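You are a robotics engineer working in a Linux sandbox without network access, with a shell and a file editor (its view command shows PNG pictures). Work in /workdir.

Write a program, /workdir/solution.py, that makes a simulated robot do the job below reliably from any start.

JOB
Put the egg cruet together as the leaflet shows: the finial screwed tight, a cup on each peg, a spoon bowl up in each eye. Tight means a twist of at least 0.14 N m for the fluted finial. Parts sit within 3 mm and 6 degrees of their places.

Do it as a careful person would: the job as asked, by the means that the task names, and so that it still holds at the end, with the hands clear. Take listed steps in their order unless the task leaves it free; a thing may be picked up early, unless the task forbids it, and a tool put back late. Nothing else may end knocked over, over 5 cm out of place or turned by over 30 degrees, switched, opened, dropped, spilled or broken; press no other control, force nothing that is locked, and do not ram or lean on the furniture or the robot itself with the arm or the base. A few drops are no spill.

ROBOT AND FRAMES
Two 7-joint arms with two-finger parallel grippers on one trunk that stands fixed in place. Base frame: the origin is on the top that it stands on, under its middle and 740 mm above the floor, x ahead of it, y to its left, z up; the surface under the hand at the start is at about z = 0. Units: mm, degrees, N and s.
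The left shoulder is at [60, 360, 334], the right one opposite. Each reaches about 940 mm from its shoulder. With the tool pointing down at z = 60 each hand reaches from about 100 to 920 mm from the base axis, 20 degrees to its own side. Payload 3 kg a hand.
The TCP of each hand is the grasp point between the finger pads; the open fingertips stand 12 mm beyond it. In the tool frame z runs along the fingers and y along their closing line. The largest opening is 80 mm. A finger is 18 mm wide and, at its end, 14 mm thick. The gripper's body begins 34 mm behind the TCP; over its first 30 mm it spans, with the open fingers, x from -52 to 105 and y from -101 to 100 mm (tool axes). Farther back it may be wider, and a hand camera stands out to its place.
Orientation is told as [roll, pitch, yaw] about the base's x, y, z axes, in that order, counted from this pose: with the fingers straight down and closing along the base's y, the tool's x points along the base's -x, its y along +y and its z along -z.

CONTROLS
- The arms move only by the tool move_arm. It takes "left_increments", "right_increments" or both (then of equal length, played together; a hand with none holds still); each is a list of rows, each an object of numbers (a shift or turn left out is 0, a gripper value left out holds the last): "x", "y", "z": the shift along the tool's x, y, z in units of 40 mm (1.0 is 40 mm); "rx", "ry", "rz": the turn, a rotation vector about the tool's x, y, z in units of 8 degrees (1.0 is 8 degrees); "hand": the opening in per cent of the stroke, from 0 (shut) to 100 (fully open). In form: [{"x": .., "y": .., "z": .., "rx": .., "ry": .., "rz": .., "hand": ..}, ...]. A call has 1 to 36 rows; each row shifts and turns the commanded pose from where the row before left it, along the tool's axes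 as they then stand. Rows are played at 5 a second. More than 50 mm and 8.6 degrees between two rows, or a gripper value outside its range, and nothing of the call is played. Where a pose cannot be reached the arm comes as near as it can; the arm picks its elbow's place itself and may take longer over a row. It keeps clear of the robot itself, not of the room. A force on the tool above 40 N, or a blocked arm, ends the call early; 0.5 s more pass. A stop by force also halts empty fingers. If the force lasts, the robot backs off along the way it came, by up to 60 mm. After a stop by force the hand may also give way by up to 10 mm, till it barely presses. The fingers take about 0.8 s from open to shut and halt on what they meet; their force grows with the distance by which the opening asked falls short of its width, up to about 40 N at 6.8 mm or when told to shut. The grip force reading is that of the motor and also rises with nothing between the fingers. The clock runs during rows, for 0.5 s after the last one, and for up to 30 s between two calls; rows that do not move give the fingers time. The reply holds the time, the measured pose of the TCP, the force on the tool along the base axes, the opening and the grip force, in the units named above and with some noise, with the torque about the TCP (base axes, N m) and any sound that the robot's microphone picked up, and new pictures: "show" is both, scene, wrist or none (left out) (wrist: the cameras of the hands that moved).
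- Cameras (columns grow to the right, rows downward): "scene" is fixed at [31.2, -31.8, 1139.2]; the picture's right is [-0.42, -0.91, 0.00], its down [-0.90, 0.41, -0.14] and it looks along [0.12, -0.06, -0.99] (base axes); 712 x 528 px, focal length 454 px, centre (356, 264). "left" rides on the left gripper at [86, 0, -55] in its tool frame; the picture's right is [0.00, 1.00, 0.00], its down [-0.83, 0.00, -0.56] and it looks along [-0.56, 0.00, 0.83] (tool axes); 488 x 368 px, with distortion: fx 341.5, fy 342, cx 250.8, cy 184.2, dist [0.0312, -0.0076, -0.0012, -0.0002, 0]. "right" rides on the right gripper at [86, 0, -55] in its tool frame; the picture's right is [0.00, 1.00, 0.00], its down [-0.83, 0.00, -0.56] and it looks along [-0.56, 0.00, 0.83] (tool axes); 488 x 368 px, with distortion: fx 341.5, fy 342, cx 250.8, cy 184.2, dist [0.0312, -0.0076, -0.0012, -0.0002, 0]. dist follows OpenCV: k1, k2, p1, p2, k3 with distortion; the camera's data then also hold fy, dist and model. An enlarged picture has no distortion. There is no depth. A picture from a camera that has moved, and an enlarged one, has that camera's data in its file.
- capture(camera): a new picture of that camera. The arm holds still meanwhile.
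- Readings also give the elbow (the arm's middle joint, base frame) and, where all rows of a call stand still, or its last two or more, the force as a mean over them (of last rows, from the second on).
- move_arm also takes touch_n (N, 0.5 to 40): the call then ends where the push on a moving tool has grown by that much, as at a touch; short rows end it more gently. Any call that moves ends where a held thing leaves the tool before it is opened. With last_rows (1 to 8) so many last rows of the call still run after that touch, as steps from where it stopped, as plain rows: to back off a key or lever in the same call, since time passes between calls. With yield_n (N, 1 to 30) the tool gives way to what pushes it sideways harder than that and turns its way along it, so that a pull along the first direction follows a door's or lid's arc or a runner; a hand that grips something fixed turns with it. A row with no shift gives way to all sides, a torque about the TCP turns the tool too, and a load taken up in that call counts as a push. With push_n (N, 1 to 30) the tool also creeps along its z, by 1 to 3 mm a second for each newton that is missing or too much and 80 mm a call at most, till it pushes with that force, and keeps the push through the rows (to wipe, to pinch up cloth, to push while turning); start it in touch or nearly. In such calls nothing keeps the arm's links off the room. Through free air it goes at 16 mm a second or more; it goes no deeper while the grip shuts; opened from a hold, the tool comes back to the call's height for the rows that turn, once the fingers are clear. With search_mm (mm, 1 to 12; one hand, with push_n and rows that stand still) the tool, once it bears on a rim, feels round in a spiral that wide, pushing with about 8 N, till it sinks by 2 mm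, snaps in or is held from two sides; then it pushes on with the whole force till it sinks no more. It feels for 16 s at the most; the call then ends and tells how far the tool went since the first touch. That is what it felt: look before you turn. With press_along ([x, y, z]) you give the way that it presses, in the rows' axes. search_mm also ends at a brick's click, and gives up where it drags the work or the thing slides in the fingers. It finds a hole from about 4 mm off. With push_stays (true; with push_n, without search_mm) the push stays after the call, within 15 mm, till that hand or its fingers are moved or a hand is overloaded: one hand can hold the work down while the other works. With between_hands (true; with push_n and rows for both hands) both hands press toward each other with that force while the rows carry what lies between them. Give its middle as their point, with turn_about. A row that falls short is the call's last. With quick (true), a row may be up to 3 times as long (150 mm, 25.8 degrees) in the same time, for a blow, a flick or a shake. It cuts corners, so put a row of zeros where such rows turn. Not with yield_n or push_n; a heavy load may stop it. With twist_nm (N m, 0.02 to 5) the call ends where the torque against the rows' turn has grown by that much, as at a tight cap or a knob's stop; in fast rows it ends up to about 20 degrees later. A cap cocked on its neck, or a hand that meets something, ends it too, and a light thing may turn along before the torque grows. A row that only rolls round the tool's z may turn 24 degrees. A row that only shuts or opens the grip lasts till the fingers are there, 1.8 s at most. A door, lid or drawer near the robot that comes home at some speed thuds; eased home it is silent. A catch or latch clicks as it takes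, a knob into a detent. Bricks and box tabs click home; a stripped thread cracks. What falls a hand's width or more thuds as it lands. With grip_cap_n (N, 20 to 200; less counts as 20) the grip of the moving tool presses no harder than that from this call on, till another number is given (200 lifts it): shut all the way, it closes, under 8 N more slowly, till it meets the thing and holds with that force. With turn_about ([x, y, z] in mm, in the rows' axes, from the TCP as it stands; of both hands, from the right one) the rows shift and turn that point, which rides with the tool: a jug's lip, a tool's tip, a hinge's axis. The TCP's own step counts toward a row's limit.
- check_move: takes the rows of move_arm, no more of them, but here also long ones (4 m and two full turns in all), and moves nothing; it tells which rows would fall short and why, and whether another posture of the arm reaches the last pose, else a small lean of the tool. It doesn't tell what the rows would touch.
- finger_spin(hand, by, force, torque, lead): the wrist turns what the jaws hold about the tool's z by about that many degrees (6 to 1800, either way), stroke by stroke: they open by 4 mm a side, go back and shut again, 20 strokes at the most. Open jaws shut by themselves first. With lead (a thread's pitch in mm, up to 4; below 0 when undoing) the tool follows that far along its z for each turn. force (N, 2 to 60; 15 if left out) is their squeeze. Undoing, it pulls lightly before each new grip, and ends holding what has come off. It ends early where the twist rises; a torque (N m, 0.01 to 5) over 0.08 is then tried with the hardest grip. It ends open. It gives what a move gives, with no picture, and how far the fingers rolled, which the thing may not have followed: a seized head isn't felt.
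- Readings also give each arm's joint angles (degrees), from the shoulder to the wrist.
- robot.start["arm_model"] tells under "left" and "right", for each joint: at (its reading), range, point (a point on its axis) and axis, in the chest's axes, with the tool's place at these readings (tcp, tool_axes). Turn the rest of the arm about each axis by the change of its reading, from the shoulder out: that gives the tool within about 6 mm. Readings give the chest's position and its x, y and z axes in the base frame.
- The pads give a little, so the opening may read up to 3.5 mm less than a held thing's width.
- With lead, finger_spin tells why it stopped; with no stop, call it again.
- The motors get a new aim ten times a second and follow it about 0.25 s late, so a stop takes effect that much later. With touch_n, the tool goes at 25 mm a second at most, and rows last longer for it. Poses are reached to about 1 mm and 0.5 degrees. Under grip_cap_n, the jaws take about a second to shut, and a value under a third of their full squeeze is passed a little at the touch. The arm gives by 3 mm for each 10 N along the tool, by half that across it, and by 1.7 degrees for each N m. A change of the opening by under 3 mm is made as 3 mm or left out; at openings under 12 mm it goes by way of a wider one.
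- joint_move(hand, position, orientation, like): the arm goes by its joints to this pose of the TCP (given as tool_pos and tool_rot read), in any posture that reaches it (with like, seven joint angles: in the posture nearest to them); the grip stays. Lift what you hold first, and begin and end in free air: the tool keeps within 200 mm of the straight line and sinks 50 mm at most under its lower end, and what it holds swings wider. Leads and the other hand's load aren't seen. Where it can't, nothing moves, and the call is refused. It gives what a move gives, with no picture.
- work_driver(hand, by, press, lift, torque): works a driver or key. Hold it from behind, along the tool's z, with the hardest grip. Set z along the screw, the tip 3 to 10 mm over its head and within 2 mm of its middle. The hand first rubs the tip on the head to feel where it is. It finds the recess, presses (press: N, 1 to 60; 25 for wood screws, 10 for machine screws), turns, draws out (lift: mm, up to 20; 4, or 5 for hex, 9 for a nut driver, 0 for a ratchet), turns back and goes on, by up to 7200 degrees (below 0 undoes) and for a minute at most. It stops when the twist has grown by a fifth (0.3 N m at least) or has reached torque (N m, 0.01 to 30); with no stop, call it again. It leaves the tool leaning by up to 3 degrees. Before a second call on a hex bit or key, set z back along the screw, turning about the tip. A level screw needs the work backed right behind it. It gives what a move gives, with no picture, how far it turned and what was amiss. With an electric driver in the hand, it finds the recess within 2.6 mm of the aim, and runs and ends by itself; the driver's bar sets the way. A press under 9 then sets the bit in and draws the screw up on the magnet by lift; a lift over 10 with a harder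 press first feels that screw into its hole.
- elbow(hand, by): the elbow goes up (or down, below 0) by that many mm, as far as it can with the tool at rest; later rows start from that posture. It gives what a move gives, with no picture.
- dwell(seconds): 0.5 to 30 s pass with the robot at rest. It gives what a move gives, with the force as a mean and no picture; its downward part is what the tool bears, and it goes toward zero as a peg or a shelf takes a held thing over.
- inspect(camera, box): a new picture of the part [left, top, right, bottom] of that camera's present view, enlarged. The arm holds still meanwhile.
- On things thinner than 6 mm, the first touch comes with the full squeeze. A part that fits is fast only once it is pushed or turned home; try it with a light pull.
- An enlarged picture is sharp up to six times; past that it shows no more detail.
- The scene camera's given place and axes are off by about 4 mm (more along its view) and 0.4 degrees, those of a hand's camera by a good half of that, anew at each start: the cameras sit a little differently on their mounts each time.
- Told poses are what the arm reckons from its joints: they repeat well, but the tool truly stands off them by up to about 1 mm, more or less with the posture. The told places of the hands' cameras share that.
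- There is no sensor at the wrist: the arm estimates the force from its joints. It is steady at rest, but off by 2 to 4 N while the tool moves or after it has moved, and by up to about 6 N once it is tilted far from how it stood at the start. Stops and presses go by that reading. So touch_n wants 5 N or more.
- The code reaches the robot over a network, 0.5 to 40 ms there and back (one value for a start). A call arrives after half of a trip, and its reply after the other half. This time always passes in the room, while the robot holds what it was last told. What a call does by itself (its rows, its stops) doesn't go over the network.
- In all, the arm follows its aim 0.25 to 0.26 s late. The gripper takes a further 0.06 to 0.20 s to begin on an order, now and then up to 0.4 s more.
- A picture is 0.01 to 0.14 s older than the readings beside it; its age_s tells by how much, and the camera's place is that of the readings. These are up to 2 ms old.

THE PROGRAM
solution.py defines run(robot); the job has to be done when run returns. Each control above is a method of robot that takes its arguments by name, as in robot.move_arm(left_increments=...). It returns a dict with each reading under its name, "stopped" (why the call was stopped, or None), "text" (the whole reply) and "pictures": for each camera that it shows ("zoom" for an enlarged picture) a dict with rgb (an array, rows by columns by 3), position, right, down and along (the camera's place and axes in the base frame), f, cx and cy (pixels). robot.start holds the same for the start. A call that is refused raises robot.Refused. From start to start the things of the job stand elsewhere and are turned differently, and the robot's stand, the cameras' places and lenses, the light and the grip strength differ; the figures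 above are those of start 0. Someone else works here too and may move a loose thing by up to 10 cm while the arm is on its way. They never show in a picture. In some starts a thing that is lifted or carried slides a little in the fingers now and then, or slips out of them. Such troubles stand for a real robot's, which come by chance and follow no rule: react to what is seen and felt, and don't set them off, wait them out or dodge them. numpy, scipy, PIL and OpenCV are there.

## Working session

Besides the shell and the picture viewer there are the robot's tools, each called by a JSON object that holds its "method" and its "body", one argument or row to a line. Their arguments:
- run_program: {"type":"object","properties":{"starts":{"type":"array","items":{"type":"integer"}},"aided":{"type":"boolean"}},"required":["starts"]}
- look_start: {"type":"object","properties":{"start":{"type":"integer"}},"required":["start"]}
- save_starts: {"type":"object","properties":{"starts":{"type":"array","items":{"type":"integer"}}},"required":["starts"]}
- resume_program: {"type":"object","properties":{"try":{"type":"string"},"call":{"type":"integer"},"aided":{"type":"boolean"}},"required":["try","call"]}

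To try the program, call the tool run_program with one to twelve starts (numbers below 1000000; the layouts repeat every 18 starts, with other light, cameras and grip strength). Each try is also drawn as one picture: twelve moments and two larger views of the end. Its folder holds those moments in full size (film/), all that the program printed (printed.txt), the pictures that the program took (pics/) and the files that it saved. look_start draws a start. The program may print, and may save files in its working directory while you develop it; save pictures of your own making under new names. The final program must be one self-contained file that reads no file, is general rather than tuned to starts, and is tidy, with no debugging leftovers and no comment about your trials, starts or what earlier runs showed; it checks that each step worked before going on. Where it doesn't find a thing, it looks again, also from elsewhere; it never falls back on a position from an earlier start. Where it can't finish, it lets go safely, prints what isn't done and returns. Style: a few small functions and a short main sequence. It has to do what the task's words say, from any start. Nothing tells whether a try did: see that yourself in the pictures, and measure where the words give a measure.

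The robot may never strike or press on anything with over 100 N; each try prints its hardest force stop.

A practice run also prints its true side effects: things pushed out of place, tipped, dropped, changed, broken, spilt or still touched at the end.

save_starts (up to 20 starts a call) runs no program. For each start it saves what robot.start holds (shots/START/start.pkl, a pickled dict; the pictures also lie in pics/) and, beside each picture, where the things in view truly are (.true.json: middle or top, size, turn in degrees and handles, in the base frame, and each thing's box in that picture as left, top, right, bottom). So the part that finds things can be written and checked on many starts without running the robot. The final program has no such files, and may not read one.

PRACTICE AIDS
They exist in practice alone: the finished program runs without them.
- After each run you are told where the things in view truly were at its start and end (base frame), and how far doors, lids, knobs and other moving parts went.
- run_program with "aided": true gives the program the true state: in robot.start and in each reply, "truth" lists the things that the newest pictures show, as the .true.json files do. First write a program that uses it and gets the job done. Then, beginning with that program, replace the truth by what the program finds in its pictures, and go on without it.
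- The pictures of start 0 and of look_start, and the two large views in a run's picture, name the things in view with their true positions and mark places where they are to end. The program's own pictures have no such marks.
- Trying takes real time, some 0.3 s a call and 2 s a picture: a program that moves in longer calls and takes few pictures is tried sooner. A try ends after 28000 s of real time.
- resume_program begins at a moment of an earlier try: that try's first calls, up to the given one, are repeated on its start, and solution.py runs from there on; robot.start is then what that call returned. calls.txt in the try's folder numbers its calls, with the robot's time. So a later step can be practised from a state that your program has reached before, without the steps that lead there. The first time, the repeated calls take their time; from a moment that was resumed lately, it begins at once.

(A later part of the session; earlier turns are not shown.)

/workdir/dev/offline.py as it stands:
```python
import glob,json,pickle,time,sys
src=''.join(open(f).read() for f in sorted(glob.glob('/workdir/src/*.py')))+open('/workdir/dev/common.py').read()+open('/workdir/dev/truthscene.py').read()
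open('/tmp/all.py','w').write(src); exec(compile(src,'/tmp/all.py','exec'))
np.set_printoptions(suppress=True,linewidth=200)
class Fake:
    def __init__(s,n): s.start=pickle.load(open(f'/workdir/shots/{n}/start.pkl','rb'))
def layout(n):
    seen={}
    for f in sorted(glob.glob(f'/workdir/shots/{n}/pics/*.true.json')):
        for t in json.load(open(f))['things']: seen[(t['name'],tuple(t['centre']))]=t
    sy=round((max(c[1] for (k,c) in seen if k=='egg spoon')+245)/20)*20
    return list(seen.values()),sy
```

```bash
cd /workdir; cat src/k_hands.py src/l_job.py
```

```text
# ---------------------------------------------------------------- taking and placing

SQUEEZE, HOVER = 20, 60
SLIDES = {"collar": 7, "spoon": 28}  # so far over its seat a threaded part may be let go, to spare the fingers room


def choose_plan(cell, things, goals, bound, grips=None):
    """The best plan for any of the things that the arm's own check agrees with, or None; goes over the thing."""
    for _ in range(8):
        best = Plan(cost=bound)
        for thing in things:
            if best.cost > 2.5:
                plan = plan_transfer(cell.scene, cell.hands, thing, goals, best.cost, grips)
                best = plan if plan.thing else best
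        if not best.thing:
            break
        if cell.approach(best.hand, best.pick, HOVER, gap=best.grip.open):
            return best
    return None


def gripped(hand):
    return max(1.5, hand.held_by.width - 5) < hand.gap < hand.held_by.width + 3


def check_grip(hand):
    if not gripped(hand):
        raise Trouble(f"the {hand.held.kind} is not in the fingers (opening {hand.gap} mm)")


def take(cell, plan):
    """From above the thing: look, go down, grip it and lift it."""
    hand, thing, known = plan.hand, plan.thing, plan.thing.frame
    cell.open_up(hand)
    if not cell.confirm(hand, thing):
        hand.refused.append(plan.pick.tool)
        raise Trouble(f"the {thing.kind} is not where it was seen")
    tool = thing.frame @ inverse(known) @ plan.pick.tool
    if np.linalg.norm(untwist(inverse(tool) @ plan.pick.tool)[3:]) > 20:
        raise Trouble(f"the {thing.kind} has turned")
    if cell.scene.space().round_hand(tool, plan.grip.open) < 0.5:
        raise Trouble(f"there is no room for the fingers at the {thing.kind}")
    hand.open(plan.grip.open)
    hand.go(raised(tool, HOVER - 10), rest=0)
    if not hand.move(tool, stride=20, touch_n=9) and apart(hand.tool, tool) > 2:
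        hand.refused.append(plan.pick.tool)
        raise Trouble(f"the fingers met something at the {thing.kind}")
    hand.settle(tool)
    hand.grip(0, SQUEEZE)
    hand.held, hand.hold, hand.held_by, thing.seat = thing, plan.hold, plan.grip, None
    check_grip(hand)
    hand.go(raised(tool, RACK_TOP + 12 if thing.kind == "spoon" else 25), stride=15)
    check_grip(hand)


def see_held(hand, also=(), caution=1.0):
    """A view of the held thing and its frame: near where it was thought to be, unless it has clearly slid."""
    check_grip(hand)
    shape = hand.held.shape
    view = hand.look(np.vstack([apply(hand.tool @ hand.hold, shape.hull), *also]), 8)
    frame, pivot = view.tool @ hand.hold, view.tool
    reach = 15 if hand.held.kind == "column" else 6
    spans, slack = hand.held_by.play or ((reach, 0, reach, 0, 12, 0), (3, 0.3, 3, 0.7, 4, 0.7))
    likely = np.divide(slack, 5 * caution)
    if hand.held_by.play:
        pivot = pivot @ turn("y", np.degrees(np.arctan2(hand.hold[0, 2], hand.hold[2, 2])))
        likely[5] = slack[5]
    usual = refine([view], shape, frame, pivot, likely, reach=1.2)
    slid = locate([view], shape, frame, pivot, spans, slack, 1.0, 4)
    deeper = abs((slid.frame - usual.frame)[:3, 3] @ view.camera[:3, 2])
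    doubt = caution * (0.1 * abs(usual.evidence) + 6) + shape.spacing * (deeper / 2) ** 3
    fit = slid if slid.evidence > usual.evidence + doubt or slid.share > max(usual.share + 0.28, 0.6) else usual
    return view, fit.frame if fit.share > LEAST_SHARE[hand.held.kind] - 0.1 else frame


def measure_hold(hand, caution=1.0):
    view, frame = see_held(hand, caution=caution)
    hand.hold = inverse(view.tool) @ frame


def gauge_spoon(cell, hand, seat):
    """Measure how the spoon sits in the fingers where its handle shows best: over the bare board, near the seat."""
    eye, board = (inverse(hand.hold) @ hand.mount)[:3, 3], cell.scene.one("board").frame
    places = np.array(list(product((0, 60, -60, 110), (-168, 168), range(-120, 121, 30))))
    tools = [shift(*apply(board, (x, y, 0))) @ turn("z", heading(seat[:, 0]) + yaw) @ shift(*eye * 110 / eye[2])
             @ inverse(hand.hold) for x, y, yaw in places]
    detours = np.abs(places[:, 2]) / 60 + [apart(tool, hand.tool) / 200 for tool in tools]
    for _ in range(3):
        stop = best_stop(hand, cell.scene.space(hand.held), tools, hand.gap, detours, (0,))
        if stop.tool is not None and cell.approach(hand, stop, 0, 100):
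            return measure_hold(hand, 0.2)
    measure_hold(hand)


def line_up(cell, hand, goals, clearance):
    """Bring the held thing right over one of the goals, just clear of its pin; gives that goal."""
    for _ in range(6):
        space = cell.scene.space(hand.held)
        stop = plan_place(space, hand, hand.held.kind, hand.held_by, hand.hold, goals)
        if stop.tool is None:
            raise NoWay(f"there is no way to place the {hand.held.kind} as it is held")
        if cell.approach(hand, stop, clearance + 16, 100):
            goal = stop.tool @ hand.hold
            if hand.held.kind != "spoon":
                measure_hold(hand)
            tool = goal @ inverse(hand.hold)
            if space.round_hand(tool, hand.held_by.released) > 1 and apart(tool, stop.tool) < 15:
                hand.settle(raised(tool, clearance + 6))
                return goal
    raise Trouble(f"the {hand.held.kind} could not be lined up")


def lower(hand, goal, clearance, may_search):
    """Let the held thing down over its pin until it rests; tells whether it came down all the way."""
    tool, searches = goal @ inverse(hand.hold), 0
    while searches < 3:
        before = hand.tool[2, 3] - tool[2, 3]
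        hand.move(raised(tool, -3), stride=5, touch_n=12)
        check_grip(hand)
        height = hand.tool[2, 3] - tool[2, 3]
        if height > 2.5 and (height > clearance - 4 or height > before - 3):
            if not may_search:
                return False
            hand.move(hand.aim, rest=3, push_n=10, search_mm=5, press_along=(-hand.tool[2, :3]).tolist())
            height, searches = hand.tool[2, 3] - tool[2, 3], searches + 1
        if height <= min(7, clearance / 2 + 0.5) or height > clearance - 2:
            return height < clearance - 1.5
        tool = shift(*hand.tool[:2, 3] - tool[:2, 3]) @ tool
    return False


def let_go(cell, hand, frame=None):
    """Open just enough and rise clear; the thing is then where it was held, or in that frame."""
    thing, hand.held = hand.held, None
    thing.frame = hand.tool @ hand.hold if frame is None else frame
    hand.grip(hand.held_by.released)
    hand.go(raised(hand.tool, HOVER), stride=15)
    cell.open_up(hand)


def as_it_hangs(hand, goals):
    """The frames in which the held thing touches the board at the goals' spots when the hand is upright."""
    frame = DOWN @ hand.hold
    frame = raised(frame, BOARD_TOP - min(apply(frame, hand.held.shape.hull)[:, 2].min(), -15))
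    return [shift(*goal[:2, 3]) @ turn("z", yaw) @ frame for goal in goals for yaw in range(0, 360, 90)]


def set_down(cell, hand, goals):
    """Lay the held thing on the board, or stand a spoon in a rack, at one of the goals."""
    if hand.held.kind == "spoon":
        return seat_spoon(cell, hand, goals, SHAPES["hole"], BOARD_TOP + RACK_TOP)
    try:
        goal = line_up(cell, hand, goals, 5)
    except NoWay:
        goal = line_up(cell, hand, as_it_hangs(hand, goals), 5)
    for _ in range(2):
        hand.move(raised(goal @ inverse(hand.hold), -0.5), stride=3, touch_n=6)
        if (hand.tool @ hand.hold - goal)[2, 3] < 2:
            break
    let_go(cell, hand, goal)


def seat_on_pin(cell, hand, seats, pin_top):
    """Put the held part over the rod or a peg, down to one of the seats; gives that seat.

    Feeling round for the pin can drag the board, so that comes only after lining up anew has not helped.
    """
    slide = SLIDES.get(hand.held.kind, 0)
    clearance = pin_top - seats[0][2, 3] - slide
    for attempt in range(4):
        goal = line_up(cell, hand, [raised(seat, slide) for seat in seats], clearance)
        if lower(hand, goal, clearance, attempt > 1):
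            let_go(cell, hand)
            return raised(goal, -slide)
        hand.go(raised(hand.tool, clearance + 16 - (hand.tool @ hand.hold)[2, 3] + goal[2, 3]), stride=10)
    raise Trouble(f"the {hand.held.kind} does not go on")


def ways_to_socket(hand, socket, top):
    """The level ways from the held spoon's handle to the socket, as gauged and as seen now, and how far it has spun."""
    view, seen = see_held(hand, [top])
    gauged, known = view.tool @ hand.hold, shift(*top - socket.height * UP)
    hide(view, [Thing("spoon", gauged)], 0.4)
    fit = locate([view], socket, known, known, (2.5, 2.5, 0, 0, 0, 0), (2, 2, 0.1, 0, 0, 0), 0.4)
    middle = (fit.frame if fit.share > 0.4 else known)[:3, 3]
    ways = [(middle - apply(spoon, max(0, top[2] - spoon[2, 3]) * UP))[:2] for spoon in (gauged, seen)]
    return *ways, abs(untwist(inverse(gauged) @ seen)[5])


def enter_socket(hand, socket, top, attempt):
    """Aim the handle at the socket and put its end in; tells whether it is seen to be in. Else it is lifted out."""
    most_spin = 2 if attempt < 3 else np.inf
    for limit in (0.5, 0.7, 0.9, 1.2):
        way, seen_way, spin = ways_to_socket(hand, socket, top)
        if spin > most_spin or (attempt == 0 and np.linalg.norm(way - seen_way) > 2.5):
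            return False
        if np.linalg.norm(way) < limit:
            break
        better = shift(*0.9 * way) @ hand.aim
        hand.go(raised(better, 8), better, stride=4, rest=3)
    start = hand.aim
    if hand.move(raised(start, top[2] - 13 - (hand.tool @ hand.hold)[2, 3]), stride=3, touch_n=8):
        _, seen_way, spin = ways_to_socket(hand, socket, top)
        if np.linalg.norm(seen_way) < 4 and spin < 1.5 * most_spin:
            return True
    hand.go(raised(start, 10), stride=10)
    return False


def seat_spoon(cell, hand, seats, socket, height):
    """Stand the held spoon in one of the seats, through the socket that ends at that height; gives that seat."""
    space, drop = cell.scene.space(hand.held), min(SLIDES["spoon"], height - seats[0][2, 3] - 25)
    for attempt in range(6):
        gauge_spoon(cell, hand, seats[0])
        goal = line_up(cell, hand, [raised(seat, drop) for seat in seats], height - seats[0][2, 3] - drop)
        if enter_socket(hand, socket, np.r_[goal[:2, 3], height], attempt):
            seat, tip = raised(goal, -drop), (hand.aim @ hand.hold)[2, 3]
            tools = [raised(hand.aim, seat[2, 3] + left - tip) for left in np.linspace(min(4, drop), drop, 7)]
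            free = [tool for tool in tools if space.round_hand(tool, hand.held_by.released) > 5]
            hand.move((free + tools[-1:])[0], stride=5, touch_n=8)
            let_go(cell, hand, seat)
            return seat
    raise Trouble("the spoon does not go in")


# ---------------------------------------------------------------- the job

STACK = ("rest", "column", "carrier", "collar", "finial")
SEATED_SHARE = {"rest": 0.25, "column": 0.4, "carrier": 0.4, "collar": 0.5, "finial": 0.37, "cup": 0.47, "bowl": 0.52}
THREAD, PITCH, TORQUES = 7.0, 1.25, (0.2, 0.2, 0.2, 0.2, 0.17, 0.17, 0.15)


def free_seats(cell, kind):
    """The frames in which a part of this kind is still to be let go."""
    stand = cell.scene.one("stand").frame
    if kind in STACK:
        below = sum(SHAPES[part].height for part in STACK[:STACK.index(kind)])
        seats = [stand @ shift(z=TRAY_FLOOR + below + THREAD * (kind == "finial"))]
    elif kind == "cup":
        seats = [stand @ peg @ shift(z=TRAY_FLOOR) for peg in PEGS]
    else:
        depth = SHAPES["rest"].height + SHAPES["column"].height - DISH_FLOOR
        seats = [raised(cell.scene.one("carrier").frame, -depth) @ eye @ turn("z", 180) for eye in EYES]
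    taken = [thing.seat for thing in cell.scene.all(kind) if thing.seat is not None]
    return [seat for seat in seats if all(np.linalg.norm((seat - other)[:2, 3]) > 12 for other in taken)]


def make_room(cell, thing, goals, bound):
    """Lay the thing where it is better to take, or else put aside the neighbour that is most in the way."""
    scene, cost = cell.scene, partial(cost_if, cell.scene, cell.hands, thing, goals)
    moves = [(thing, [spot for spot in clearings(scene, thing) if thing.overturned or cost(thing, spot, 4) < 4])]
    movable = scene.loose(*RESTING) + scene.all("cup") * scene.on_tray(thing)
    without = {other: cost(other, shift(z=-500)) for other in movable
               if 0 < apart(other.frame, thing.frame) < 170 and not other.put_aside}
    neighbours = sorted(without, key=lambda other: (without[other], apart(other.frame, thing.frame)))
    for mover, frames in moves + [(other, clearings(scene, other)) for other in neighbours if without[other] <= bound]:
        if plan := frames and choose_plan(cell, [mover], frames, bound, all_grips(mover)):
            take(cell, plan)
            mover.put_aside = True
            return set_down(cell, plan.hand, frames)


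def choices(cell, kind):
    """Lists of goals to plan for, in turn; spoons go far from the right arm first."""
    goals = [raised(seat, SLIDES.get(kind, 0)) for seat in free_seats(cell, kind)]
    goals.sort(key=lambda goal: -np.linalg.norm(goal[:3, 3] - cell.hands[1].chain.shoulder))
    return [[goal] for goal in goals] if kind == "spoon" else [goals]


def fetch(cell, kind):
    """Find a loose part of this kind and pick it up; gives the place that the grip was chosen for."""
    scene = cell.scene
    for bound in (7, 7, *[np.inf] * 4):
        cell.search()
        if not scene.loose(kind):
            cell.survey()
        if not scene.loose(kind):
            raise Trouble(f"no loose {kind} was found")
        things = list(filter(scene.on_tray, scene.loose(kind))) or scene.loose(kind)
        first = min(things, key=lambda thing: (not thing.lies, -round(thing.middle[0] / 30), -thing.middle[1]))
        if kind != "spoon":
            with suppress(NoWay):
                cell.look_over(first.middle)
        if first in scene.things:
            things = sorted(set(things) & set(scene.things), key=lambda thing: apart(thing.frame, first.frame))
            for goals in choices(cell, kind):
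                if plan := choose_plan(cell, things, goals, bound):
                    take(cell, plan)
                    return plan.place.tool @ plan.hold
            make_room(cell, first, sum(choices(cell, kind), []), bound)
    raise Trouble(f"the {kind} could not be taken")


def seen_in_seat(cell, hand, thing, seat):
    """Look whether the part stands in this seat; if so, enter it there."""
    thing.frame, kind, swing = (seat, "bowl", 5) if thing.kind == "spoon" else (seat, thing.kind, 0)
    view, pivot = cell.close_up(hand, thing, 10), seat @ shift(z=58 if swing else 0)
    spin = 28 if kind == "carrier" else 3 * swing
    spans, slack = (2, 2, 0, swing, swing, spin), (2, 2, 0.5, 0.5 + swing, 0.5 + swing, 5 + spin / 3)
    fit = locate([view], SHAPES[kind], seat, pivot, spans, slack)
    if fit.share < SEATED_SHARE[kind] or fit.shown < 0.3:
        return False
    thing.seat = seat
    if thing.kind == "carrier":
        thing.frame = shift(*seat[:3, 3]) @ turn("z", heading(fit.frame[:, 0]))
    return True


def check_seated(cell, thing, seat):
    """Make sure that the part stands in its seat, if need be from other sides; else forget it."""
    outward = heading(seat[:3, 3] - cell.scene.one("stand").frame[:3, 3]) if thing.kind not in STACK else 180
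    for side in (None, outward, outward + 60, outward - 60):
        with suppress(NoWay):
            hand = cell.active if side is None else cell.go_and_view(
                apply(seat, thing.shape.height / 2 * UP), 260, slants=(40, 25), sides=(side, side + 20, side - 20))
            if seen_in_seat(cell, hand, thing, seat):
                return
    cell.scene.drop(thing)
    raise Trouble(f"the {thing.kind} is not seen in its place")


def recover(cell):
    """After trouble: lay down what is still held, get clear, and see whether what slipped fell into its seat."""
    hand, thing = cell.active, cell.active.held
    if thing and gripped(hand):
        return set_down(cell, hand, clearings(cell.scene, thing))
    if thing:
        thing.frame, hand.held = hand.tool @ hand.hold, None
        hand.grip(max(hand.gap + 6, hand.held_by.released))
    hand.move(raised(hand.tool, np.clip(220 - hand.tool[2, 3], 0, 100)), stride=20)
    cell.open_up(hand)
    if (easy := stop_at(hand, hand.tool)).cost < np.inf:
        hand.untangle(easy.angles)
    if thing:
        seats = free_seats(cell, thing.kind)
        under = [seat for seat in seats if np.linalg.norm((seat - thing.frame)[:2, 3]) < 10]
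        check_seated(cell, thing, under[0]) if under else cell.scene.drop(thing)


def put_in_place(cell, kind):
    """Take one part of this kind, unless it is in the hand already, to a free seat."""
    if not free_seats(cell, kind):
        return
    planned = None if cell.active.held else fetch(cell, kind)
    hand, thing, seats = cell.active, cell.active.held, free_seats(cell, kind)
    if thing.kind != kind:
        raise Trouble(f"the {thing.kind} is still in the hand")
    if kind == "spoon":
        seats = seats if planned is None else [min(seats, key=lambda seat: apart(seat, planned))]
        top = cell.scene.one("carrier").frame[2, 3] + SHAPES["eye"].height
        seat = seat_spoon(cell, hand, seats, SHAPES["eye"], top)
    else:
        seat = seat_on_pin(cell, hand, seats, BOARD_TOP + (PEG_TOP if kind == "cup" else ROD_TOP))
    check_seated(cell, thing, seat)
    if not free_seats(cell, kind):
        for mistaken in cell.scene.loose(kind):
            cell.scene.drop(mistaken)


def persist(cell, step, *arguments, tries=8):
    """Do a step, and try it anew after trouble."""
    for left in reversed(range(tries)):
        try:
            return step(cell, *arguments)
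        except Exception as trouble:
            if not left:
                raise
            print(f"Trying anew: {trouble}")
            with suppress(Exception):
                recover(cell)


def fill(cell, kind):
    """Put parts of this kind in place until none of their seats is free."""
    for _ in range(COUNTS[kind] + 4):
        persist(cell, put_in_place, kind)
    if free_seats(cell, kind):
        raise Trouble(f"a place for a {kind} is still empty")


def spin_finial(cell, degrees, torque):
    """Turn the finial by its flutes; tells whether that torque was reached."""
    finial, (grip,) = cell.scene.one("finial"), GRIPS["finial"]
    tools = [frame @ grip.frames[0] @ shift(z=2) @ DOWN for frame in alike("finial", [finial.frame])]
    for hand in 2 * sorted(cell.hands, key=lambda hand: hand is not cell.active):
        stop = best_stop(hand, cell.scene.space(), tools, grip.open)
        if stop.tool is not None and cell.approach(hand, stop, 45, 200, grip.open):
            break
    else:
        raise NoWay("the finial is out of reach")
    hand.go(stop.tool, stride=20, touch_n=8)
    hand.settle(stop.tool)
    hand.grip(0, 200)
    if abs(hand.gap - grip.width) > 3.5:
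        raise Trouble("the finial is not between the fingers")
    lead = float(np.copysign(PITCH, degrees))
    hand.read(cell.robot.finger_spin(hand=hand.side, by=degrees, force=15, torque=torque, lead=lead))
    hand.aim, tight = hand.tool, "rose to the torque" in (hand.reply["stopped"] or "")
    sunk = np.clip((finial.seat - finial.frame + stop.tool - hand.tool)[2, 3], 0, THREAD)
    finial.frame = raised(finial.seat, -sunk)
    hand.grip(grip.open)
    hand.go(raised(hand.tool, HOVER), stride=15)
    return tight


def finial_gap(cell):
    """Look from the side how far the finial stands over the collar, and how the carrier is turned."""
    finial, carrier = cell.scene.one("finial"), cell.scene.one("carrier")
    hand, middle = cell.go_and_view(finial.middle, 240, slants=(45, 35)), raised(finial.seat, -THREAD / 2)
    view = hand.look(np.vstack([apply(thing.frame, thing.shape.hull) for thing in (finial, carrier)]), 8)
    fit = locate([view], finial.shape, middle, middle, (0, 0, 5, 0, 0, 0), (0.3, 0.3, 8, 0.3, 0.3, 0))
    hide(view, cell.scene.all("collar", "finial"), 0.5)
    turned = locate([view], carrier.shape, carrier.frame, carrier.frame, (0, 0, 0, 0, 0, 28), (0.7, 0.7, 0.5, 0, 0, 20))
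    if turned.share > LEAST_SHARE["carrier"] - 0.1:
        carrier.frame = shift(*carrier.frame[:3, 3]) @ turn("z", heading(turned.frame[:, 0]))
    return (fit.frame - finial.seat)[2, 3] + THREAD


def tighten(cell):
    """Screw the finial down until it takes the torque; where it binds too high up, ease it back first."""
    finial = cell.scene.one("finial")
    for torque in TORQUES:
        if spin_finial(cell, 1500, torque):
            if min(finial_gap(cell), THREAD - apart(finial.frame, finial.seat)) < 2.5:
                finial.frame = raised(finial.seat, -THREAD)
                return
            spin_finial(cell, -400, 0.3)
    raise Trouble("the finial is not tight")


def get_clear(cell):
    """Empty the hand, on a free spot or else right below, and take it out of the way."""
    hand = cell.active
    for _ in range(2):
        with suppress(Exception):
            if hand.held:
                recover(cell)
    with suppress(Exception):
        if hand.held:
            hand.move(raised(hand.tool, -hand.tool[2, 3]), stride=10, touch_n=6)
            let_go(cell, hand)
        hand.move(raised(hand.tool, np.clip(220 - hand.tool[2, 3], 0, 200)), stride=20)
        cell.park(hand)


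def run(robot):
    cell = Cell(robot)
    steps = {"finding the parts": partial(persist, cell, Cell.set_up),
             **{f"placing the {kind}": partial(fill, cell, kind) for kind in STACK},
             "tightening the finial": partial(persist, cell, tighten),
             **{f"placing the {kind}s": partial(fill, cell, kind) for kind in ("cup", "spoon")}}
    try:
        for name in list(steps):
            steps[name]()
            del steps[name]
    except Exception as trouble:
        print(f"Giving up: {trouble}. Not done: {', '.join(steps)}.")
    get_clear(cell)
```

View /workdir/runs/057_start281/film.png

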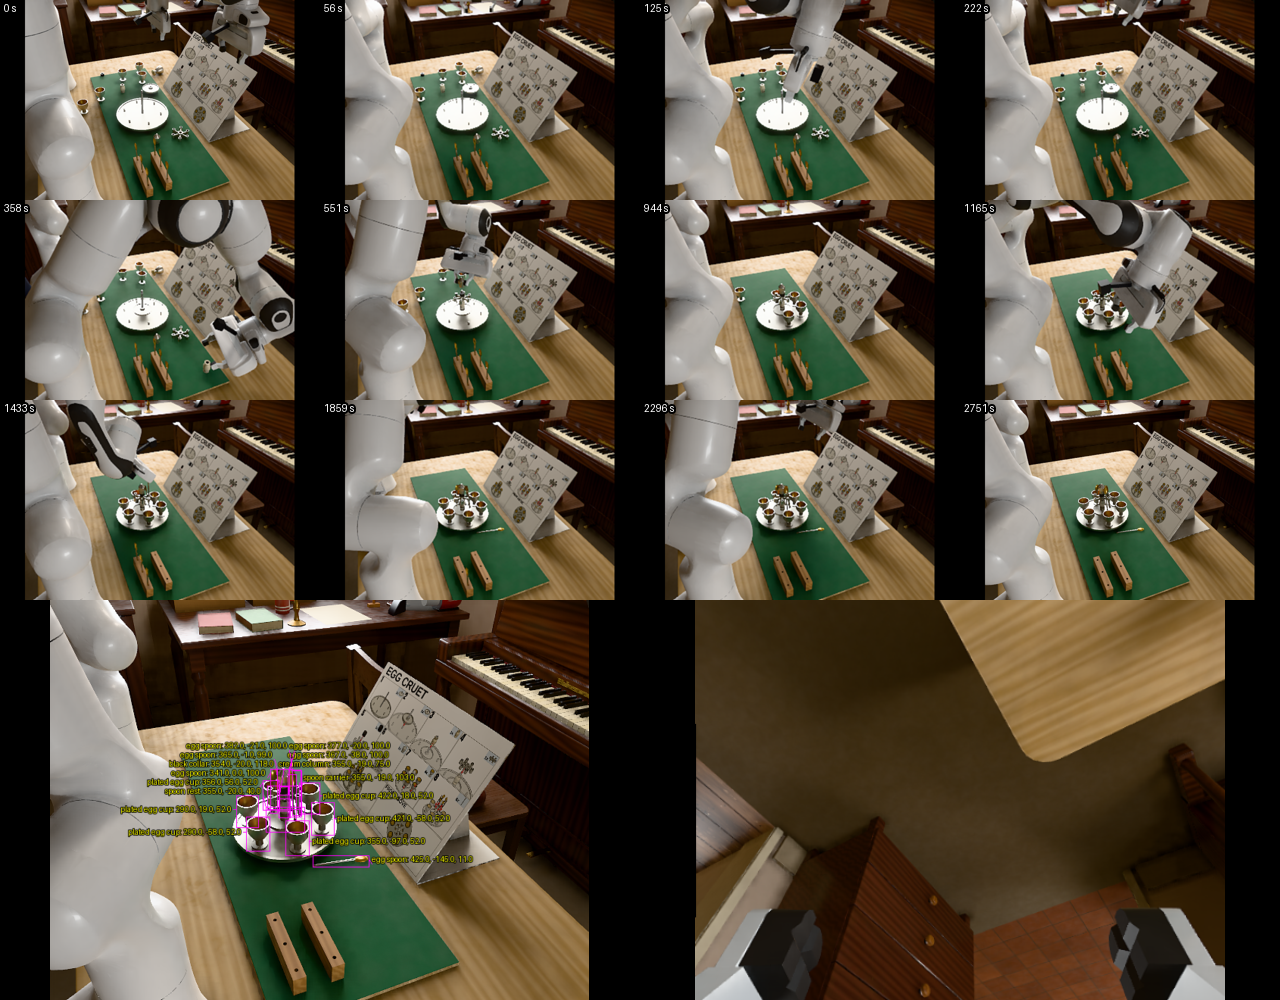

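```bash
cd /workdir; grep -n "finger_spin" runs/057_start281/calls.txt; ls runs/057_start281/pics | grep png | awk 'NR<=200' | tr '\n' ' '; cat mont.py; cat dev/data.py
```

```text
346:346 639.9 s finger_spin
357:357 727.1 s finger_spin
000_left.png 000_right.png 000_scene.png 009_right.png 014_right.png 020_right.png 025_right.png 039_left.png 044_left.png 049_left.png 055_left.png 061_left.png 067_left.png 068_zoom.png 069_zoom.png 076_left.png 081_left.png 082_zoom.png 083_zoom.png 084_zoom.png 091_left.png 092_zoom.png 093_zoom.png 098_left.png 099_zoom.png 1003_zoom.png 1007_zoom.png 100_zoom.png 1019_zoom.png 101_zoom.png 102_zoom.png 1031_zoom.png 1038_zoom.png 1040_zoom.png 1045_zoom.png 104_zoom.png 1050_zoom.png 1054_zoom.png 1059_zoom.png 1064_right.png 1065_zoom.png 1066_zoom.png 1067_zoom.png 1068_zoom.png 1072_right.png 1073_zoom.png 1074_zoom.png 1075_zoom.png 1076_zoom.png 1077_zoom.png 1078_zoom.png 1079_zoom.png 1080_zoom.png 1081_zoom.png 1082_zoom.png 1086_right.png 1087_zoom.png 1088_zoom.png 1089_zoom.png 1090_zoom.png 1091_zoom.png 1092_zoom.png 1093_zoom.png 1098_right.png 1099_zoom.png 109_left.png 1103_right.png 1104_zoom.png 1105_zoom.png 110_zoom.png 1111_right.png 1112_zoom.png 1113_zoom.png 1114_zoom.png 1119_right.png 1120_zoom.png 1128_zoom.png 1140_zoom.png 1148_zoom.png 1150_zoom.png 1155_zoom.png 1160_zoom.png 1165_zoom.png 1169_zoom.png 1174_right.png 1175_zoom.png 1176_zoom.png 1177_zoom.png 1181_right.png 1182_zoom.png 1183_zoom.png 1184_zoom.png 1185_zoom.png 1189_right.png 1190_zoom.png 1191_zoom.png 1192_zoom.png 1193_zoom.png 1194_zoom.png 1195_zoom.png 1196_zoom.png 1197_zoom.png 1198_zoom.png 119_zoom.png 1202_right.png 1203_zoom.png 1204_zoom.png 1205_zoom.png 1206_zoom.png 1207_zoom.png 1208_zoom.png 1209_zoom.png 1210_zoom.png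 1211_zoom.png 1216_right.png 1222_right.png 1223_zoom.png 1228_right.png 1229_zoom.png 1230_zoom.png 1234_right.png 1235_zoom.png 1236_zoom.png 1237_zoom.png 1238_zoom.png 1239_zoom.png 1240_zoom.png 1241_zoom.png 1242_zoom.png 1243_zoom.png 1247_right.png 1248_zoom.png 1249_zoom.png 1250_zoom.png 1251_zoom.png 1252_zoom.png 1253_zoom.png 1254_zoom.png 1255_zoom.png 1256_zoom.png 1257_zoom.png 1258_zoom.png 1262_right.png 1263_zoom.png 1264_zoom.png 1265_zoom.png 1266_zoom.png 1267_zoom.png 1271_right.png 1275_right.png 1276_zoom.png 1277_zoom.png 1283_right.png 1289_right.png 1290_zoom.png 1291_zoom.png 1292_zoom.png 1293_zoom.png 1294_zoom.png 1295_zoom.png 1296_zoom.png 1297_zoom.png 1301_right.png 1302_zoom.png 1303_zoom.png 1304_zoom.png 1305_zoom.png 1306_zoom.png 1307_zoom.png 1308_zoom.png 1309_zoom.png 1310_zoom.png 1315_right.png 1316_zoom.png 1317_zoom.png 1321_right.png 1322_zoom.png 1323_zoom.png 1324_zoom.png 1329_right.png 1330_zoom.png 1331_zoom.png 1332_zoom.png 1338_right.png 1339_zoom.png 1345_right.png 1346_zoom.png 1347_zoom.png 1351_right.png 1352_zoom.png 1353_zoom.png 1354_zoom.png 1355_zoom.png 1356_zoom.png 1357_zoom.png 1358_zoom.png 1359_zoom.png 1364_right.png 1365_zoom.png 1366_zoom.png import sys,cv2,numpy as np,glob
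def mont(files,out,cols=2,scale=1.0,rot=False):
    ims=[]
    for f in files:
        im=cv2.imread(f) if isinstance(f,str) else f
        if rot: im=im[::-1,::-1].copy()
        if scale!=1: im=cv2.resize(im,None,fx=scale,fy=scale,interpolation=cv2.INTER_CUBIC if scale>1 else cv2.INTER_AREA)
        if isinstance(f,str): cv2.putText(im,f.split('/')[-1][:-4],(3,12),0,0.42,(0,255,255),1)
        ims.append(im)
    h=max(i.shape[0] for i in ims); w=max(i.shape[1] for i in ims)
    rows=(len(ims)+cols-1)//cols
    M=np.zeros((rows*h,cols*w,3),np.uint8)
    for k,im in enumerate(ims): M[k//cols*h:k//cols*h+im.shape[0],k%cols*w:k%cols*w+im.shape[1]]=im
    cv2.imwrite(out,M)
if __name__=='__main__':
    a=sys.argv[1:]; cols=int(a[0]); scale=float(a[1]); rot=a[2]=='r'
    mont(a[3:],'/workdir/v/m.png',cols,scale,rot)
exec(open('/workdir/dev/offline.py').read())
sys.path.insert(0,'/workdir'); from mont import mont
def surveys(which=None):
    for f in sorted(glob.glob('/workdir/runs/02[12]_start*/survey.pkl')):
        n=int(f.split('start')[1].split('/')[0])
        if which is None or n in which: yield n,pickle.load(open(f,'rb'))
def mkview(d,shot):
    tag,p,T,q,g=shot; v=View(p,d['err']); v.tool=v.told@inverse(d['mount'])
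    for box in corners(finger_boxes(g)): v.block(apply(v.tool,box),0.7*v.scale(v.tool[:3,3]))
    return v
def draw(im,v,shape,frame,col=(0,255,255)):
    pts,_=placed_outline(v,shape,frame)
    for x,y in v.project(pts).round().astype(int):
        if 0<=x<im.shape[1] and 0<=y<im.shape[0]: im[y,x]=col
    return im
def bgr(v): return np.ascontiguousarray(v.rgb[...,::-1])
def pic(path):
    d=json.load(open(path+'.json')); d['rgb']=np.array(Image.open(path+'.png').convert('RGB')); return d
def saved(path):
    d,frames=pickle.load(open(path,'rb'))
    v=View(dict(rgb=d['rgb'],right=d['told'][:3,0],down=d['told'][:3,1],along=d['told'][:3,2],position=d['told'][:3,3],f=d['focal'][0],fy=d['focal'][1],cx=d['centre'][0]+.5,cy=d['centre'][1]+.5))
    v.camera,v.blocked,v.tool=d['camera'],d['blocked'].copy(),d.get('tool'); return v,frames
def crop(v,c,r,items=(),size=360):
    p=v.project(np.array(c,float)); r=v.scale(np.array(c,float))*r; z=size/(2*r)
    im=cv2.warpAffine(bgr(v),np.array([[z,0,-(p[0]-r)*z],[0,z,-(p[1]-r)*z]]),(size,size),flags=cv2.INTER_CUBIC)
    for shape,F in items:
        pts,dd=placed_outline(v,shape,F); w=v.nearest_edges(pts,dd,max(1,.3*v.scale(pts.mean(0))))[2]
        for (x,y),ww in zip((v.project(pts)-(p-r))*z,w): cv2.circle(im,(int(x+.5),int(y+.5)),1,(0,255,255) if ww>.4 else (0,0,255),-1)
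    return im
```

```bash
cd /workdir; cat src/j_cell.py src/e_fit.py src/d_view.py
```

```text
# ---------------------------------------------------------------- moving about and looking

class Cell:
    """The two hands and the scene that they work in; one hand is parked while the other works."""

    def __init__(self, robot):
        self.robot, self.scene = robot, Scene()
        self.hands = [Hand(robot, side) for side in ("left", "right")]
        self.active, self.surveys = self.hands[1], 0

    def traverse(self, hand, stop, lowest, gap=80):
        """Take the first way to the stop that the arm's own check agrees with; empty fingers arrive with that gap."""
        gap = hand.gap if hand.held else gap
        for across, angles, down in islice(routes(self.scene.space(hand.held), hand, stop, lowest, gap), 10):
            if hand.can_reach(*across, *down):
                hand.go(*across, rest=0)
                hand.untangle(angles)
                if not hand.held:
                    hand.open(gap)
                back = across[-1:] if apart(hand.aim, across[-1]) > 5 else []
                return hand.go(*back, *down, rest=3)
        raise NoWay(f"no free way for the {hand.side} hand")

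    def park(self, hand):
        if apart(hand.tool, hand.parking) > 20:
            self.traverse(hand, stop_at(hand, hand.parking), 380)

    def travel(self, hand, stop, lowest=240, gap=80):
        self.park(self.hands[hand is self.hands[0]])
        self.active = hand
        self.traverse(hand, stop, lowest, gap)

    def approach(self, hand, stop, height, lowest=240, gap=80):
        """Go to that height over the stop; tells whether the arm got there and could go on down."""
        hand.refused.append(stop.tool)
        with suppress(NoWay):
            self.travel(hand, above(hand, stop, height), lowest, gap)
            if not height or hand.can_reach(stop.tool):
                hand.refused.pop()
                return True
        return False

    def open_up(self, hand):
        """Open the empty fingers as far as there is room, for a free view."""
        space = self.scene.space()
        free = list(takewhile(lambda gap: space.round_hand(hand.tool, gap) > 12, np.linspace(hand.gap, 80, 9)))
        hand.open(max(free, default=hand.gap))

    def go_and_view(self, point, distance, **options):
        """Bring a camera, that of the working hand if it can, to look at the point; gives its hand."""
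        for hand in 2 * sorted(self.hands, key=lambda hand: hand is not self.active):
            stop = viewpoint(self.scene.space(), hand, point, distance, **options)
            if stop.cost < 3 and self.approach(hand, stop, 0, 240 if self.scene.one("leaflet") else 380):
                return hand
        raise NoWay("there is no place to look from")

    def find_stand(self):
        """Find the stand and the board that it stands on."""
        for y in (0, -250, 250):
            view, guess = self.go_and_view((350, y, 0), 520, rolls=(0, 180)).look(), shift(350, y, BOARD_TOP)
            fit = locate([view], SHAPES["stand"], guess, guess, (160, 280, 0, 0, 0, 0), (50, 50, 3, 0, 0, 0), 4, 8)
            place = shift(*fit.frame[:2, 3], BOARD_TOP)
            board = locate([view], SHAPES["board"], place, place, (0, 0, 0, 0, 0, 30), (2, 2, 3, 0, 0, 20), 4)
            if fit.share > 0.35 and board.share > 0.5:
                frame = place @ turn("z", heading(board.frame[:, 0]))
                self.scene.things += [Thing("stand", frame), Thing("board", frame)]
                return
        raise Trouble("the stand was not found")

    def set_up_camera(self, hand):
        """Learn how the hand's camera sits, from views of the stand; gives the stand's frame as this arm sees it."""
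        stand, views = self.scene.one("stand").frame, []
        for side, height in ((-100, 285), (0, 185), (100, 235), (-50, 210), (50, 260)):
            side = side * np.sign(hand.chain.shoulder[1]) + heading(stand[:3, 3] - hand.chain.shoulder)
            tool = shift(*stand[:2, 3], height) @ turn("z", side) @ shift(x=-15) @ turn("y", 12) @ DOWN
            self.travel(hand, stop_at(hand, tool), 240 if views else 380)
            views.append(hand.look())
            if len(views) >= 3:
                with suppress(Trouble):
                    hand.mount_error, stand = calibrate(views, stand)
                    return stand
        raise Trouble(f"the {hand.side} camera could not be set up")

    def find_leaflet(self):
        """The leaflet stands behind the board, in the arms' way."""
        board, views = self.scene.one("board"), []
        guess = board.frame @ shift(BOARD_HALF[0] + 70, 0, -BOARD_TOP)
        for y in (-130, 130, 0, 260, -260):
            views.append(self.go_and_view(apply(guess, (-90, y, 0)), 520, rolls=(180, 0, 150, 210)).look())
            views[-1].block(apply(board.frame, board.shape.hull), 3)
            fit = locate(views, SHAPES["leaflet"], guess, guess, (70, 150, 0, 0, 0, 20), (50, 50, 0, 0, 0.3, 10), 6, 6)
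            if len(views) > 1 and fit.share > 0.75 - 0.05 * len(views):
                self.scene.things.append(Thing("leaflet", fit.frame))
                return
        raise Trouble("the leaflet was not found")

    def set_up(self):
        self.scene = Scene()
        self.find_stand()
        frame = np.mean([self.set_up_camera(hand) for hand in self.hands[::-1]], axis=0)
        self.scene.one("stand").frame = self.scene.one("board").frame = frame
        self.scene.things += [Thing("spoon", hole) for hole in self.scene.free_holes()]
        self.find_leaflet()
        for _ in range(2):
            self.survey()

    def survey(self):
        """Look the whole table over; later rounds look from other places, more keenly, and only while parts lack."""
        offset = np.array([(0, 0), (50, -150), (-50, 110)][self.surveys % 3])
        for place in ((100, -280), (-150, -280), (-150, 60), (-150, 400), (100, 400), (100, 60)):
            if self.scene.lacking():
                with suppress(Trouble):
                    self.look_over(apply(self.scene.one("board").frame, (*place + offset, 0)))
        self.surveys, self.scene.lost = self.surveys + 1, []

    def search(self):
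        """Look for the parts that have gone from their places: near there first, then everywhere."""
        places, self.scene.lost = self.scene.lost, []
        for place in places:
            if self.scene.lacking():
                with suppress(Trouble):
                    self.look_over(place)
        if places and self.scene.lacking():
            self.survey()

    def look_over(self, point):
        """Bring the scene up to date round the point: forget the parts that are gone, and enter new ones."""
        hand, scene = self.go_and_view(point, 420, rolls=(0, 180, 30, -30, 150, 210, 90, -90)), self.scene
        view, loose = hand.look(), scene.loose(*RESTING)
        for spoon in [Thing("spoon", hole) for hole in scene.free_holes()]:
            if len(scene.all("spoon")) < COUNTS["spoon"] and view.shows(view.project(spoon.middle)):
                scene.things += [spoon] * self.sees(hand, spoon)
        reach, contrast = (280, 0.055) if self.surveys and scene.lacking() else (170, 0.08)
        hide_surroundings(view, scene, self.hands, reach)
        hide(view, [thing for thing in scene.things if thing not in loose])
        for thing in sorted(loose, key=lambda thing: -thing.middle[2]):
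            fit = Fit([view], thing.shape, thing.frame, 2.0)
            if fit.shown < 0.6 or fit.share > 0.55 or self.confirm(hand, thing):
                hide(view, [thing], 3)
        for _ in range(16):
            pixel, busy = view.busiest(8 * view.scale(point), contrast)
            if busy < (0.12 if scene.lacking() else 0.35):
                break
            spot = view.ground(pixel, scene.floor(view.ground(pixel, 25)) + 16)
            zoom = hand.look(spot[None], 60)
            hide_surroundings(zoom, scene, self.hands, reach, 0 if scene.strayed & scene.lacking() else 5)
            hide(zoom, scene.things, 0.5)
            view.block(spot + 18 * ring(18, 5))
            if thing := identify(zoom, scene, spot):
                scene.things.append(thing)
                hide(view, [thing], 3)

    def close_up(self, hand, thing, margin):
        """An enlarged view of the thing, without what stands before it."""
        view = hand.look(apply(thing.frame, thing.shape.hull), margin)
        reach = np.linalg.norm(thing.middle - view.eye) - 15
        hide(view, [other for other in self.scene.all(*GRIPS) if np.linalg.norm(other.middle - view.eye) < reach], 0.5)
        return view

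    def sees(self, hand, thing):
        """Look closely whether a loose part is near its known place; if so, fit it anew."""
        view = self.close_up(hand, thing, 14)
        fit = refit_in_rack(view, thing) if thing.kind == "spoon" else refit(view, self.scene, thing, 8)
        if seen := bool(fit.share > LEAST_SHARE["bowl" if thing.kind == "spoon" else thing.kind] - 0.07):
            thing.frame = fit.frame
        return seen

    def confirm(self, hand, thing):
        """Whether a loose part is still near its known place; else it is forgotten."""
        if not self.sees(hand, thing):
            self.scene.drop(thing)
        return thing in self.scene.things


def lattice(spans, steps):
    """All twists on a grid with these half-widths and steps."""
    axes = [np.arange(-np.floor(span / step), np.floor(span / step) + 1) * step for span, step in zip(spans, steps)]
    return np.stack(np.meshgrid(*axes, indexing="ij"), -1).reshape(-1, 6)


def placed_outline(view, shape, frame, coarseness=1.0):
    points, directions = shape.outline(apply(inverse(frame), view.eye), coarseness)
    return apply(frame, points), directions @ frame[:3, :3].T


def rough_scores(view, shape, frame, pivot, twists, tolerance):
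    """The evidence for the outline after each twist about the pivot, give or take the tolerance (mm)."""
    response = view.response(tolerance * view.scale(apply(frame, shape.hull.mean(0))))
    turns, index = np.unique(twists[:, 3:], axis=0, return_inverse=True)
    scores = np.zeros(len(twists))
    for number, rotation in enumerate(turns):
        outline = placed_outline(view, shape, pivot @ twist(np.r_[0, 0, 0, rotation]) @ inverse(pivot) @ frame, 2)
        length, chosen = 2 * shape.spacing * len(outline[0]), np.flatnonzero(index == number)
        points, directions = (column[::1 + len(column) // 250] for column in outline)
        normals = view.normals(points, directions)
        bins = np.round(np.arctan2(normals[:, 1], normals[:, 0]) / np.pi * len(response)).astype(int) % len(response)
        for part in np.array_split(chosen, 1 + len(chosen) // 1000):
            pixels = view.project(points + (twists[part, :3] @ pivot[:3, :3].T)[:, None])
            pixels = np.clip(pixels + 0.5, 0, view.size - 1).astype(int)
            scores[part] = (response[bins, pixels[..., 1], pixels[..., 0]].mean(1) - CHANCE) * length
    return scores


class Fit:
    """A frame, the share of its outline that is in view, the share of that met by edges, and the evidence in mm."""

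    def __init__(self, views, shape, frame, tolerance=0.3):
        met, shown, count = 0.0, 0.0, 1e-6
        for view in views:
            points, directions = placed_outline(view, shape, frame)
            met += view.nearest_edges(points, directions, max(1.0, tolerance * view.scale(points.mean(0))))[2].sum()
            shown, count = shown + view.shows(view.project(points)).sum(), count + len(points)
        self.frame, self.shown, self.share = frame, shown / count, met / max(shown, 1)
        self.evidence = (met - CHANCE * shown) * shape.spacing


def refine_look(views, shape, frame, pivot, slack, start=np.zeros(6), reach=1.0):
    """Fit a twist about the pivot to the edges, held back by its slack (mm, degrees)."""
    current = np.array(start, float)
    relative, stiffness = inverse(pivot) @ frame, 1 / np.square(np.maximum(slack, 1e-3))
    for round_, shrink in enumerate((1, 1, 0.7, 0.5, 0.35, 0.25, 0.15, 0.15)):
        moved = pivot @ twist(current)
        if round_ in (0, 3):
            outlines = [shape.outline(apply(inverse(moved @ relative), view.eye)) for view in views]
        normal, right = np.diag(stiffness), -stiffness * current
        for view, (points, directions) in zip(views, outlines):
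            points, directions = apply(moved @ relative, points), directions @ (moved @ relative)[:3, :3].T
            scale = view.scale(points.mean(0))
            slopes, errors = edge_equations(view, points, directions, moved, max(1.0, reach * shrink * scale))
            trusted = 0.2 / (0.5 + 0.15 * scale) ** 2
            normal, right = normal + trusted * slopes.T @ slopes, right + trusted * slopes.T @ errors
        current = untwist(twist(current) @ twist(np.linalg.solve(normal, right)))
    return Fit(views, shape, pivot @ twist(current) @ relative)


def refine(views, shape, *arguments, **options):
    return max((refine_look(views, look, *arguments, **options) for look in shape.looks), key=lambda f: f.evidence)


def peaks(twists, scores, separation, count):
    """The best twists that differ from each other by more than the separation."""
    scores, found = scores.copy(), []
    while len(found) < count and scores.max() > -np.inf:
        found.append(twists[scores.argmax()])
        scores[(np.abs(twists - found[-1]) <= separation).all(1)] = -np.inf
    return found


def locate(views, shape, frame, pivot, spans, slack, step=0.8, tries=3):
    """The best fit after a search within the spans (mm, degrees) about the pivot."""
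    arms = np.linalg.norm(np.cross(apply(inverse(pivot) @ frame, shape.hull)[:, None], np.eye(3)), axis=2).max(0)
    steps = np.r_[[step] * 3, np.degrees(1.5 * step / arms)]
    twists = lattice(spans, steps)
    scores = sum(rough_scores(view, shape, frame, pivot, twists, 0.7 * step) for view in views)
    starts = peaks(twists, scores, 2.5 * steps, tries)
    return max((refine(views, shape, frame, pivot, slack, start, step) for start in starts), key=lambda f: f.evidence)


def calibrate(views, stand):
    """A hand camera's error on its mount and the stand's frame, from views of the stand from several sides."""
    fits = [locate([view], SHAPES["stand"], stand, stand, (14, 14, 16, 0, 0, 0), (20, 20, 20, 0.5, 0.5, 1), 2.0, 5)
            for view in views]
    fits = [(view, fit.frame) for view, fit in zip(views, fits) if fit.share > 0.4]
    if len(fits) < 3:
        raise Trouble("the stand was not seen well enough to set up the camera")

    def misfit(x):
        centre = shift(x[6], x[7]) @ stand @ shift(z=60)
        gaps = [untwist(inverse(centre) @ view.told @ twist(x[:6]) @ inverse(view.camera) @ seen @ shift(z=60))[:5]
                for view, seen in fits]
        return np.r_[x / [3, 3, 6, 0.3, 0.3, 0.3, 50, 50], np.ravel(gaps / np.array([0.3, 0.3, 0.6, 0.3, 0.3]))]

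    solution = least_squares(misfit, np.zeros(8), loss="soft_l1", f_scale=2).x
    return twist(solution[:6]), shift(*solution[6:]) @ stand

# ---------------------------------------------------------------- pictures

CHANCE = 0.35


class View:
    """An undistorted picture with its camera and the strength of its edges."""

    def __init__(self, picture, mount_error=np.eye(4)):
        axes = Rotation.from_matrix(np.array([picture[k] for k in ("right", "down", "along")]).T).as_matrix()
        self.told = pose(picture["position"], axes)
        self.camera = self.told @ mount_error
        self.focal = np.array([picture["f"], picture.get("fy", picture["f"])])
        self.centre = np.array([picture["cx"], picture["cy"]]) - 0.5
        self.rgb = np.ascontiguousarray(picture["rgb"], np.uint8)
        self.size = np.array(self.rgb.shape[1::-1])
        if picture.get("dist") is not None:
            lens = np.array([[self.focal[0], 0, self.centre[0]], [0, self.focal[1], self.centre[1]], [0, 0, 1]])
            distortion = np.array(picture["dist"], float)
            maps = cv2.initUndistortRectifyMap(lens, distortion, None, lens, self.size, cv2.CV_32F)
            self.rgb = cv2.remap(self.rgb, *maps, cv2.INTER_LINEAR, borderMode=cv2.BORDER_REPLICATE)
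        self.blocked, self.responses = np.zeros(self.rgb.shape[:2], np.uint8), {}
        logs = np.log(cv2.GaussianBlur(self.rgb.astype(np.float32), (0, 0), 0.8) + 20)
        colours = logs @ np.float32([[1 / 3, 1, 0.35], [1 / 3, -1, 0.35], [1 / 3, 0, -0.7]])
        gx, gy = (cv2.Scharr(colours, -1, *axis) / 32 for axis in ((1, 0), (0, 1)))
        self.tensor = np.dstack([(gx * gx).sum(2), 2 * (gx * gy).sum(2), (gy * gy).sum(2)])
        self.noise = max(np.sqrt(np.percentile(self.tensor[..., 0] + self.tensor[..., 2], 30)), 0.003)

    @property
    def eye(self):
        return self.camera[:3, 3]

    def project(self, points):
        local = (points - self.eye) @ self.camera[:3, :3]
        return local[..., :2] / np.maximum(local[..., 2:], 1.0) * self.focal + self.centre

    def ground(self, pixel, height):
        """Where a pixel's ray meets that height."""
        ray = self.camera[:3, :3] @ [*(pixel - self.centre) / self.focal, 1]
        return self.eye + ray * (height - self.eye[2]) / min(ray[2], -1e-3)

    def scale(self, point):
        """Pixels a millimetre at that point."""
        return self.focal[0] / max((point - self.eye) @ self.camera[:3, 2], 1.0)

    def normals(self, points, directions):
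        along = unit(self.project(points + 0.1 * directions) - self.project(points))
        return along[..., ::-1] * [1, -1]

    def shows(self, pixels):
        within = ((pixels >= 7) & (pixels <= self.size - 8)).all(-1)
        column, row = np.moveaxis(np.clip(pixels, 0, self.size - 1).astype(int), -1, 0)
        return within & (self.blocked[row, column] == 0)

    def block(self, points, grow=0):
        """Disregard what lies behind the convex hull of these points."""
        points = points[(points - self.eye) @ self.camera[:3, 2] > 10]
        if len(points):
            corners = cv2.convexHull(np.clip(self.project(points), -5000, 5000).astype(np.int32))
            cv2.fillConvexPoly(self.blocked, corners, 1)
            cv2.polylines(self.blocked, [corners], True, 1, 1 + 2 * int(grow))

    def busiest(self, window, contrast):
        """The pixel, well inside the picture, round which the most edges run in all directions, and how many do."""
        energy, free = self.tensor[..., 0] + self.tensor[..., 2], cv2.dilate(self.blocked, np.ones((7, 7))) == 0
        sharp = self.tensor * ((energy > contrast ** 2) * free / (energy + 1e-9))[..., None]
        xx, xy, yy = np.moveaxis(cv2.GaussianBlur(sharp, (0, 0), window), -1, 0)
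        least = np.pad(((xx + yy - np.hypot(xx - yy, xy)) * free)[25:-25, 25:-25], 25)
        return np.array(np.unravel_index(least.argmax(), least.shape)[::-1]), least.max()

    def strength(self, pixels, normals):
        """How far the contrast across the normals exceeds that along them, in units of the noise."""
        grid = pixels.astype(np.float32)
        xx, xy, yy = np.moveaxis(cv2.remap(self.tensor, grid[..., 0], grid[..., 1], cv2.INTER_LINEAR), -1, 0)
        across = np.maximum(xx * normals[..., 0] ** 2 + xy * normals[..., 0] * normals[..., 1]
                            + yy * normals[..., 1] ** 2, 0)
        return np.maximum(np.sqrt(across) - 1.5 * np.sqrt(np.maximum(xx + yy - across, 0)), 0) / self.noise

    def response(self, tolerance):
        """For twelve directions of the normal, a map of the trust in an edge within that many pixels."""
        radius = int(np.clip(round(tolerance), 1, 12))
        if radius not in self.responses:
            grid = np.dstack(np.meshgrid(np.arange(self.size[0]), np.arange(self.size[1])))
            disc = cv2.getStructuringElement(cv2.MORPH_ELLIPSE, (2 * radius - 1,) * 2)
            maps = [trust(self.strength(grid, np.array([np.cos(a), np.sin(a)]))) for a in np.arange(12) * np.pi / 12]
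            maps = np.array([cv2.GaussianBlur(cv2.dilate(m, disc), (0, 0), 0.5 * radius) for m in maps], np.float32)
            maps[:, ~self.shows(grid)] = CHANCE
            self.responses[radius] = maps
        return self.responses[radius]

    def nearest_edges(self, points, directions, reach):
        """For each model point: its normal, the pixels to the likeliest edge along it, and that edge's weight."""
        pixels, normals = self.project(points), self.normals(points, directions)
        step = max(0.5, reach / 8)
        offsets = np.arange(-12 * step - 2 * step, 12 * step + 2.5 * step, step)
        profile = self.strength(pixels[:, None] + offsets[:, None] * normals[:, None], normals[:, None])
        before, middle, after = profile[:, :-2], profile[:, 1:-1], profile[:, 2:]
        distance = offsets[1:-1] + step * (before - after) / np.minimum(2 * (before - 2 * middle + after), -1e-6)
        weight = (middle > before) * (middle >= after) * trust(middle) * np.exp(-0.5 * (distance / reach) ** 2)
        best = np.arange(len(points)), weight.argmax(1)
        return normals, np.clip(distance[best], -3 * reach, 3 * reach), weight[best] * self.shows(pixels)


def trust(strength):
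    return strength ** 2 / (strength ** 2 + 9)


def edge_equations(view, points, directions, frame, reach):
    """Weighted pixel errors of an outline, and how a small twist of the frame about its origin changes them."""
    normals, errors, weights = view.nearest_edges(points, directions, reach)
    local, pixels = apply(inverse(frame), points), view.project(points)
    moved = [view.project(apply(frame @ twist(0.01 * axis), local)) for axis in np.eye(6)]
    slopes = np.array([((m - pixels) * normals).sum(1) / 0.01 for m in moved]).T
    return slopes * np.sqrt(weights)[:, None], errors * np.sqrt(weights)
```

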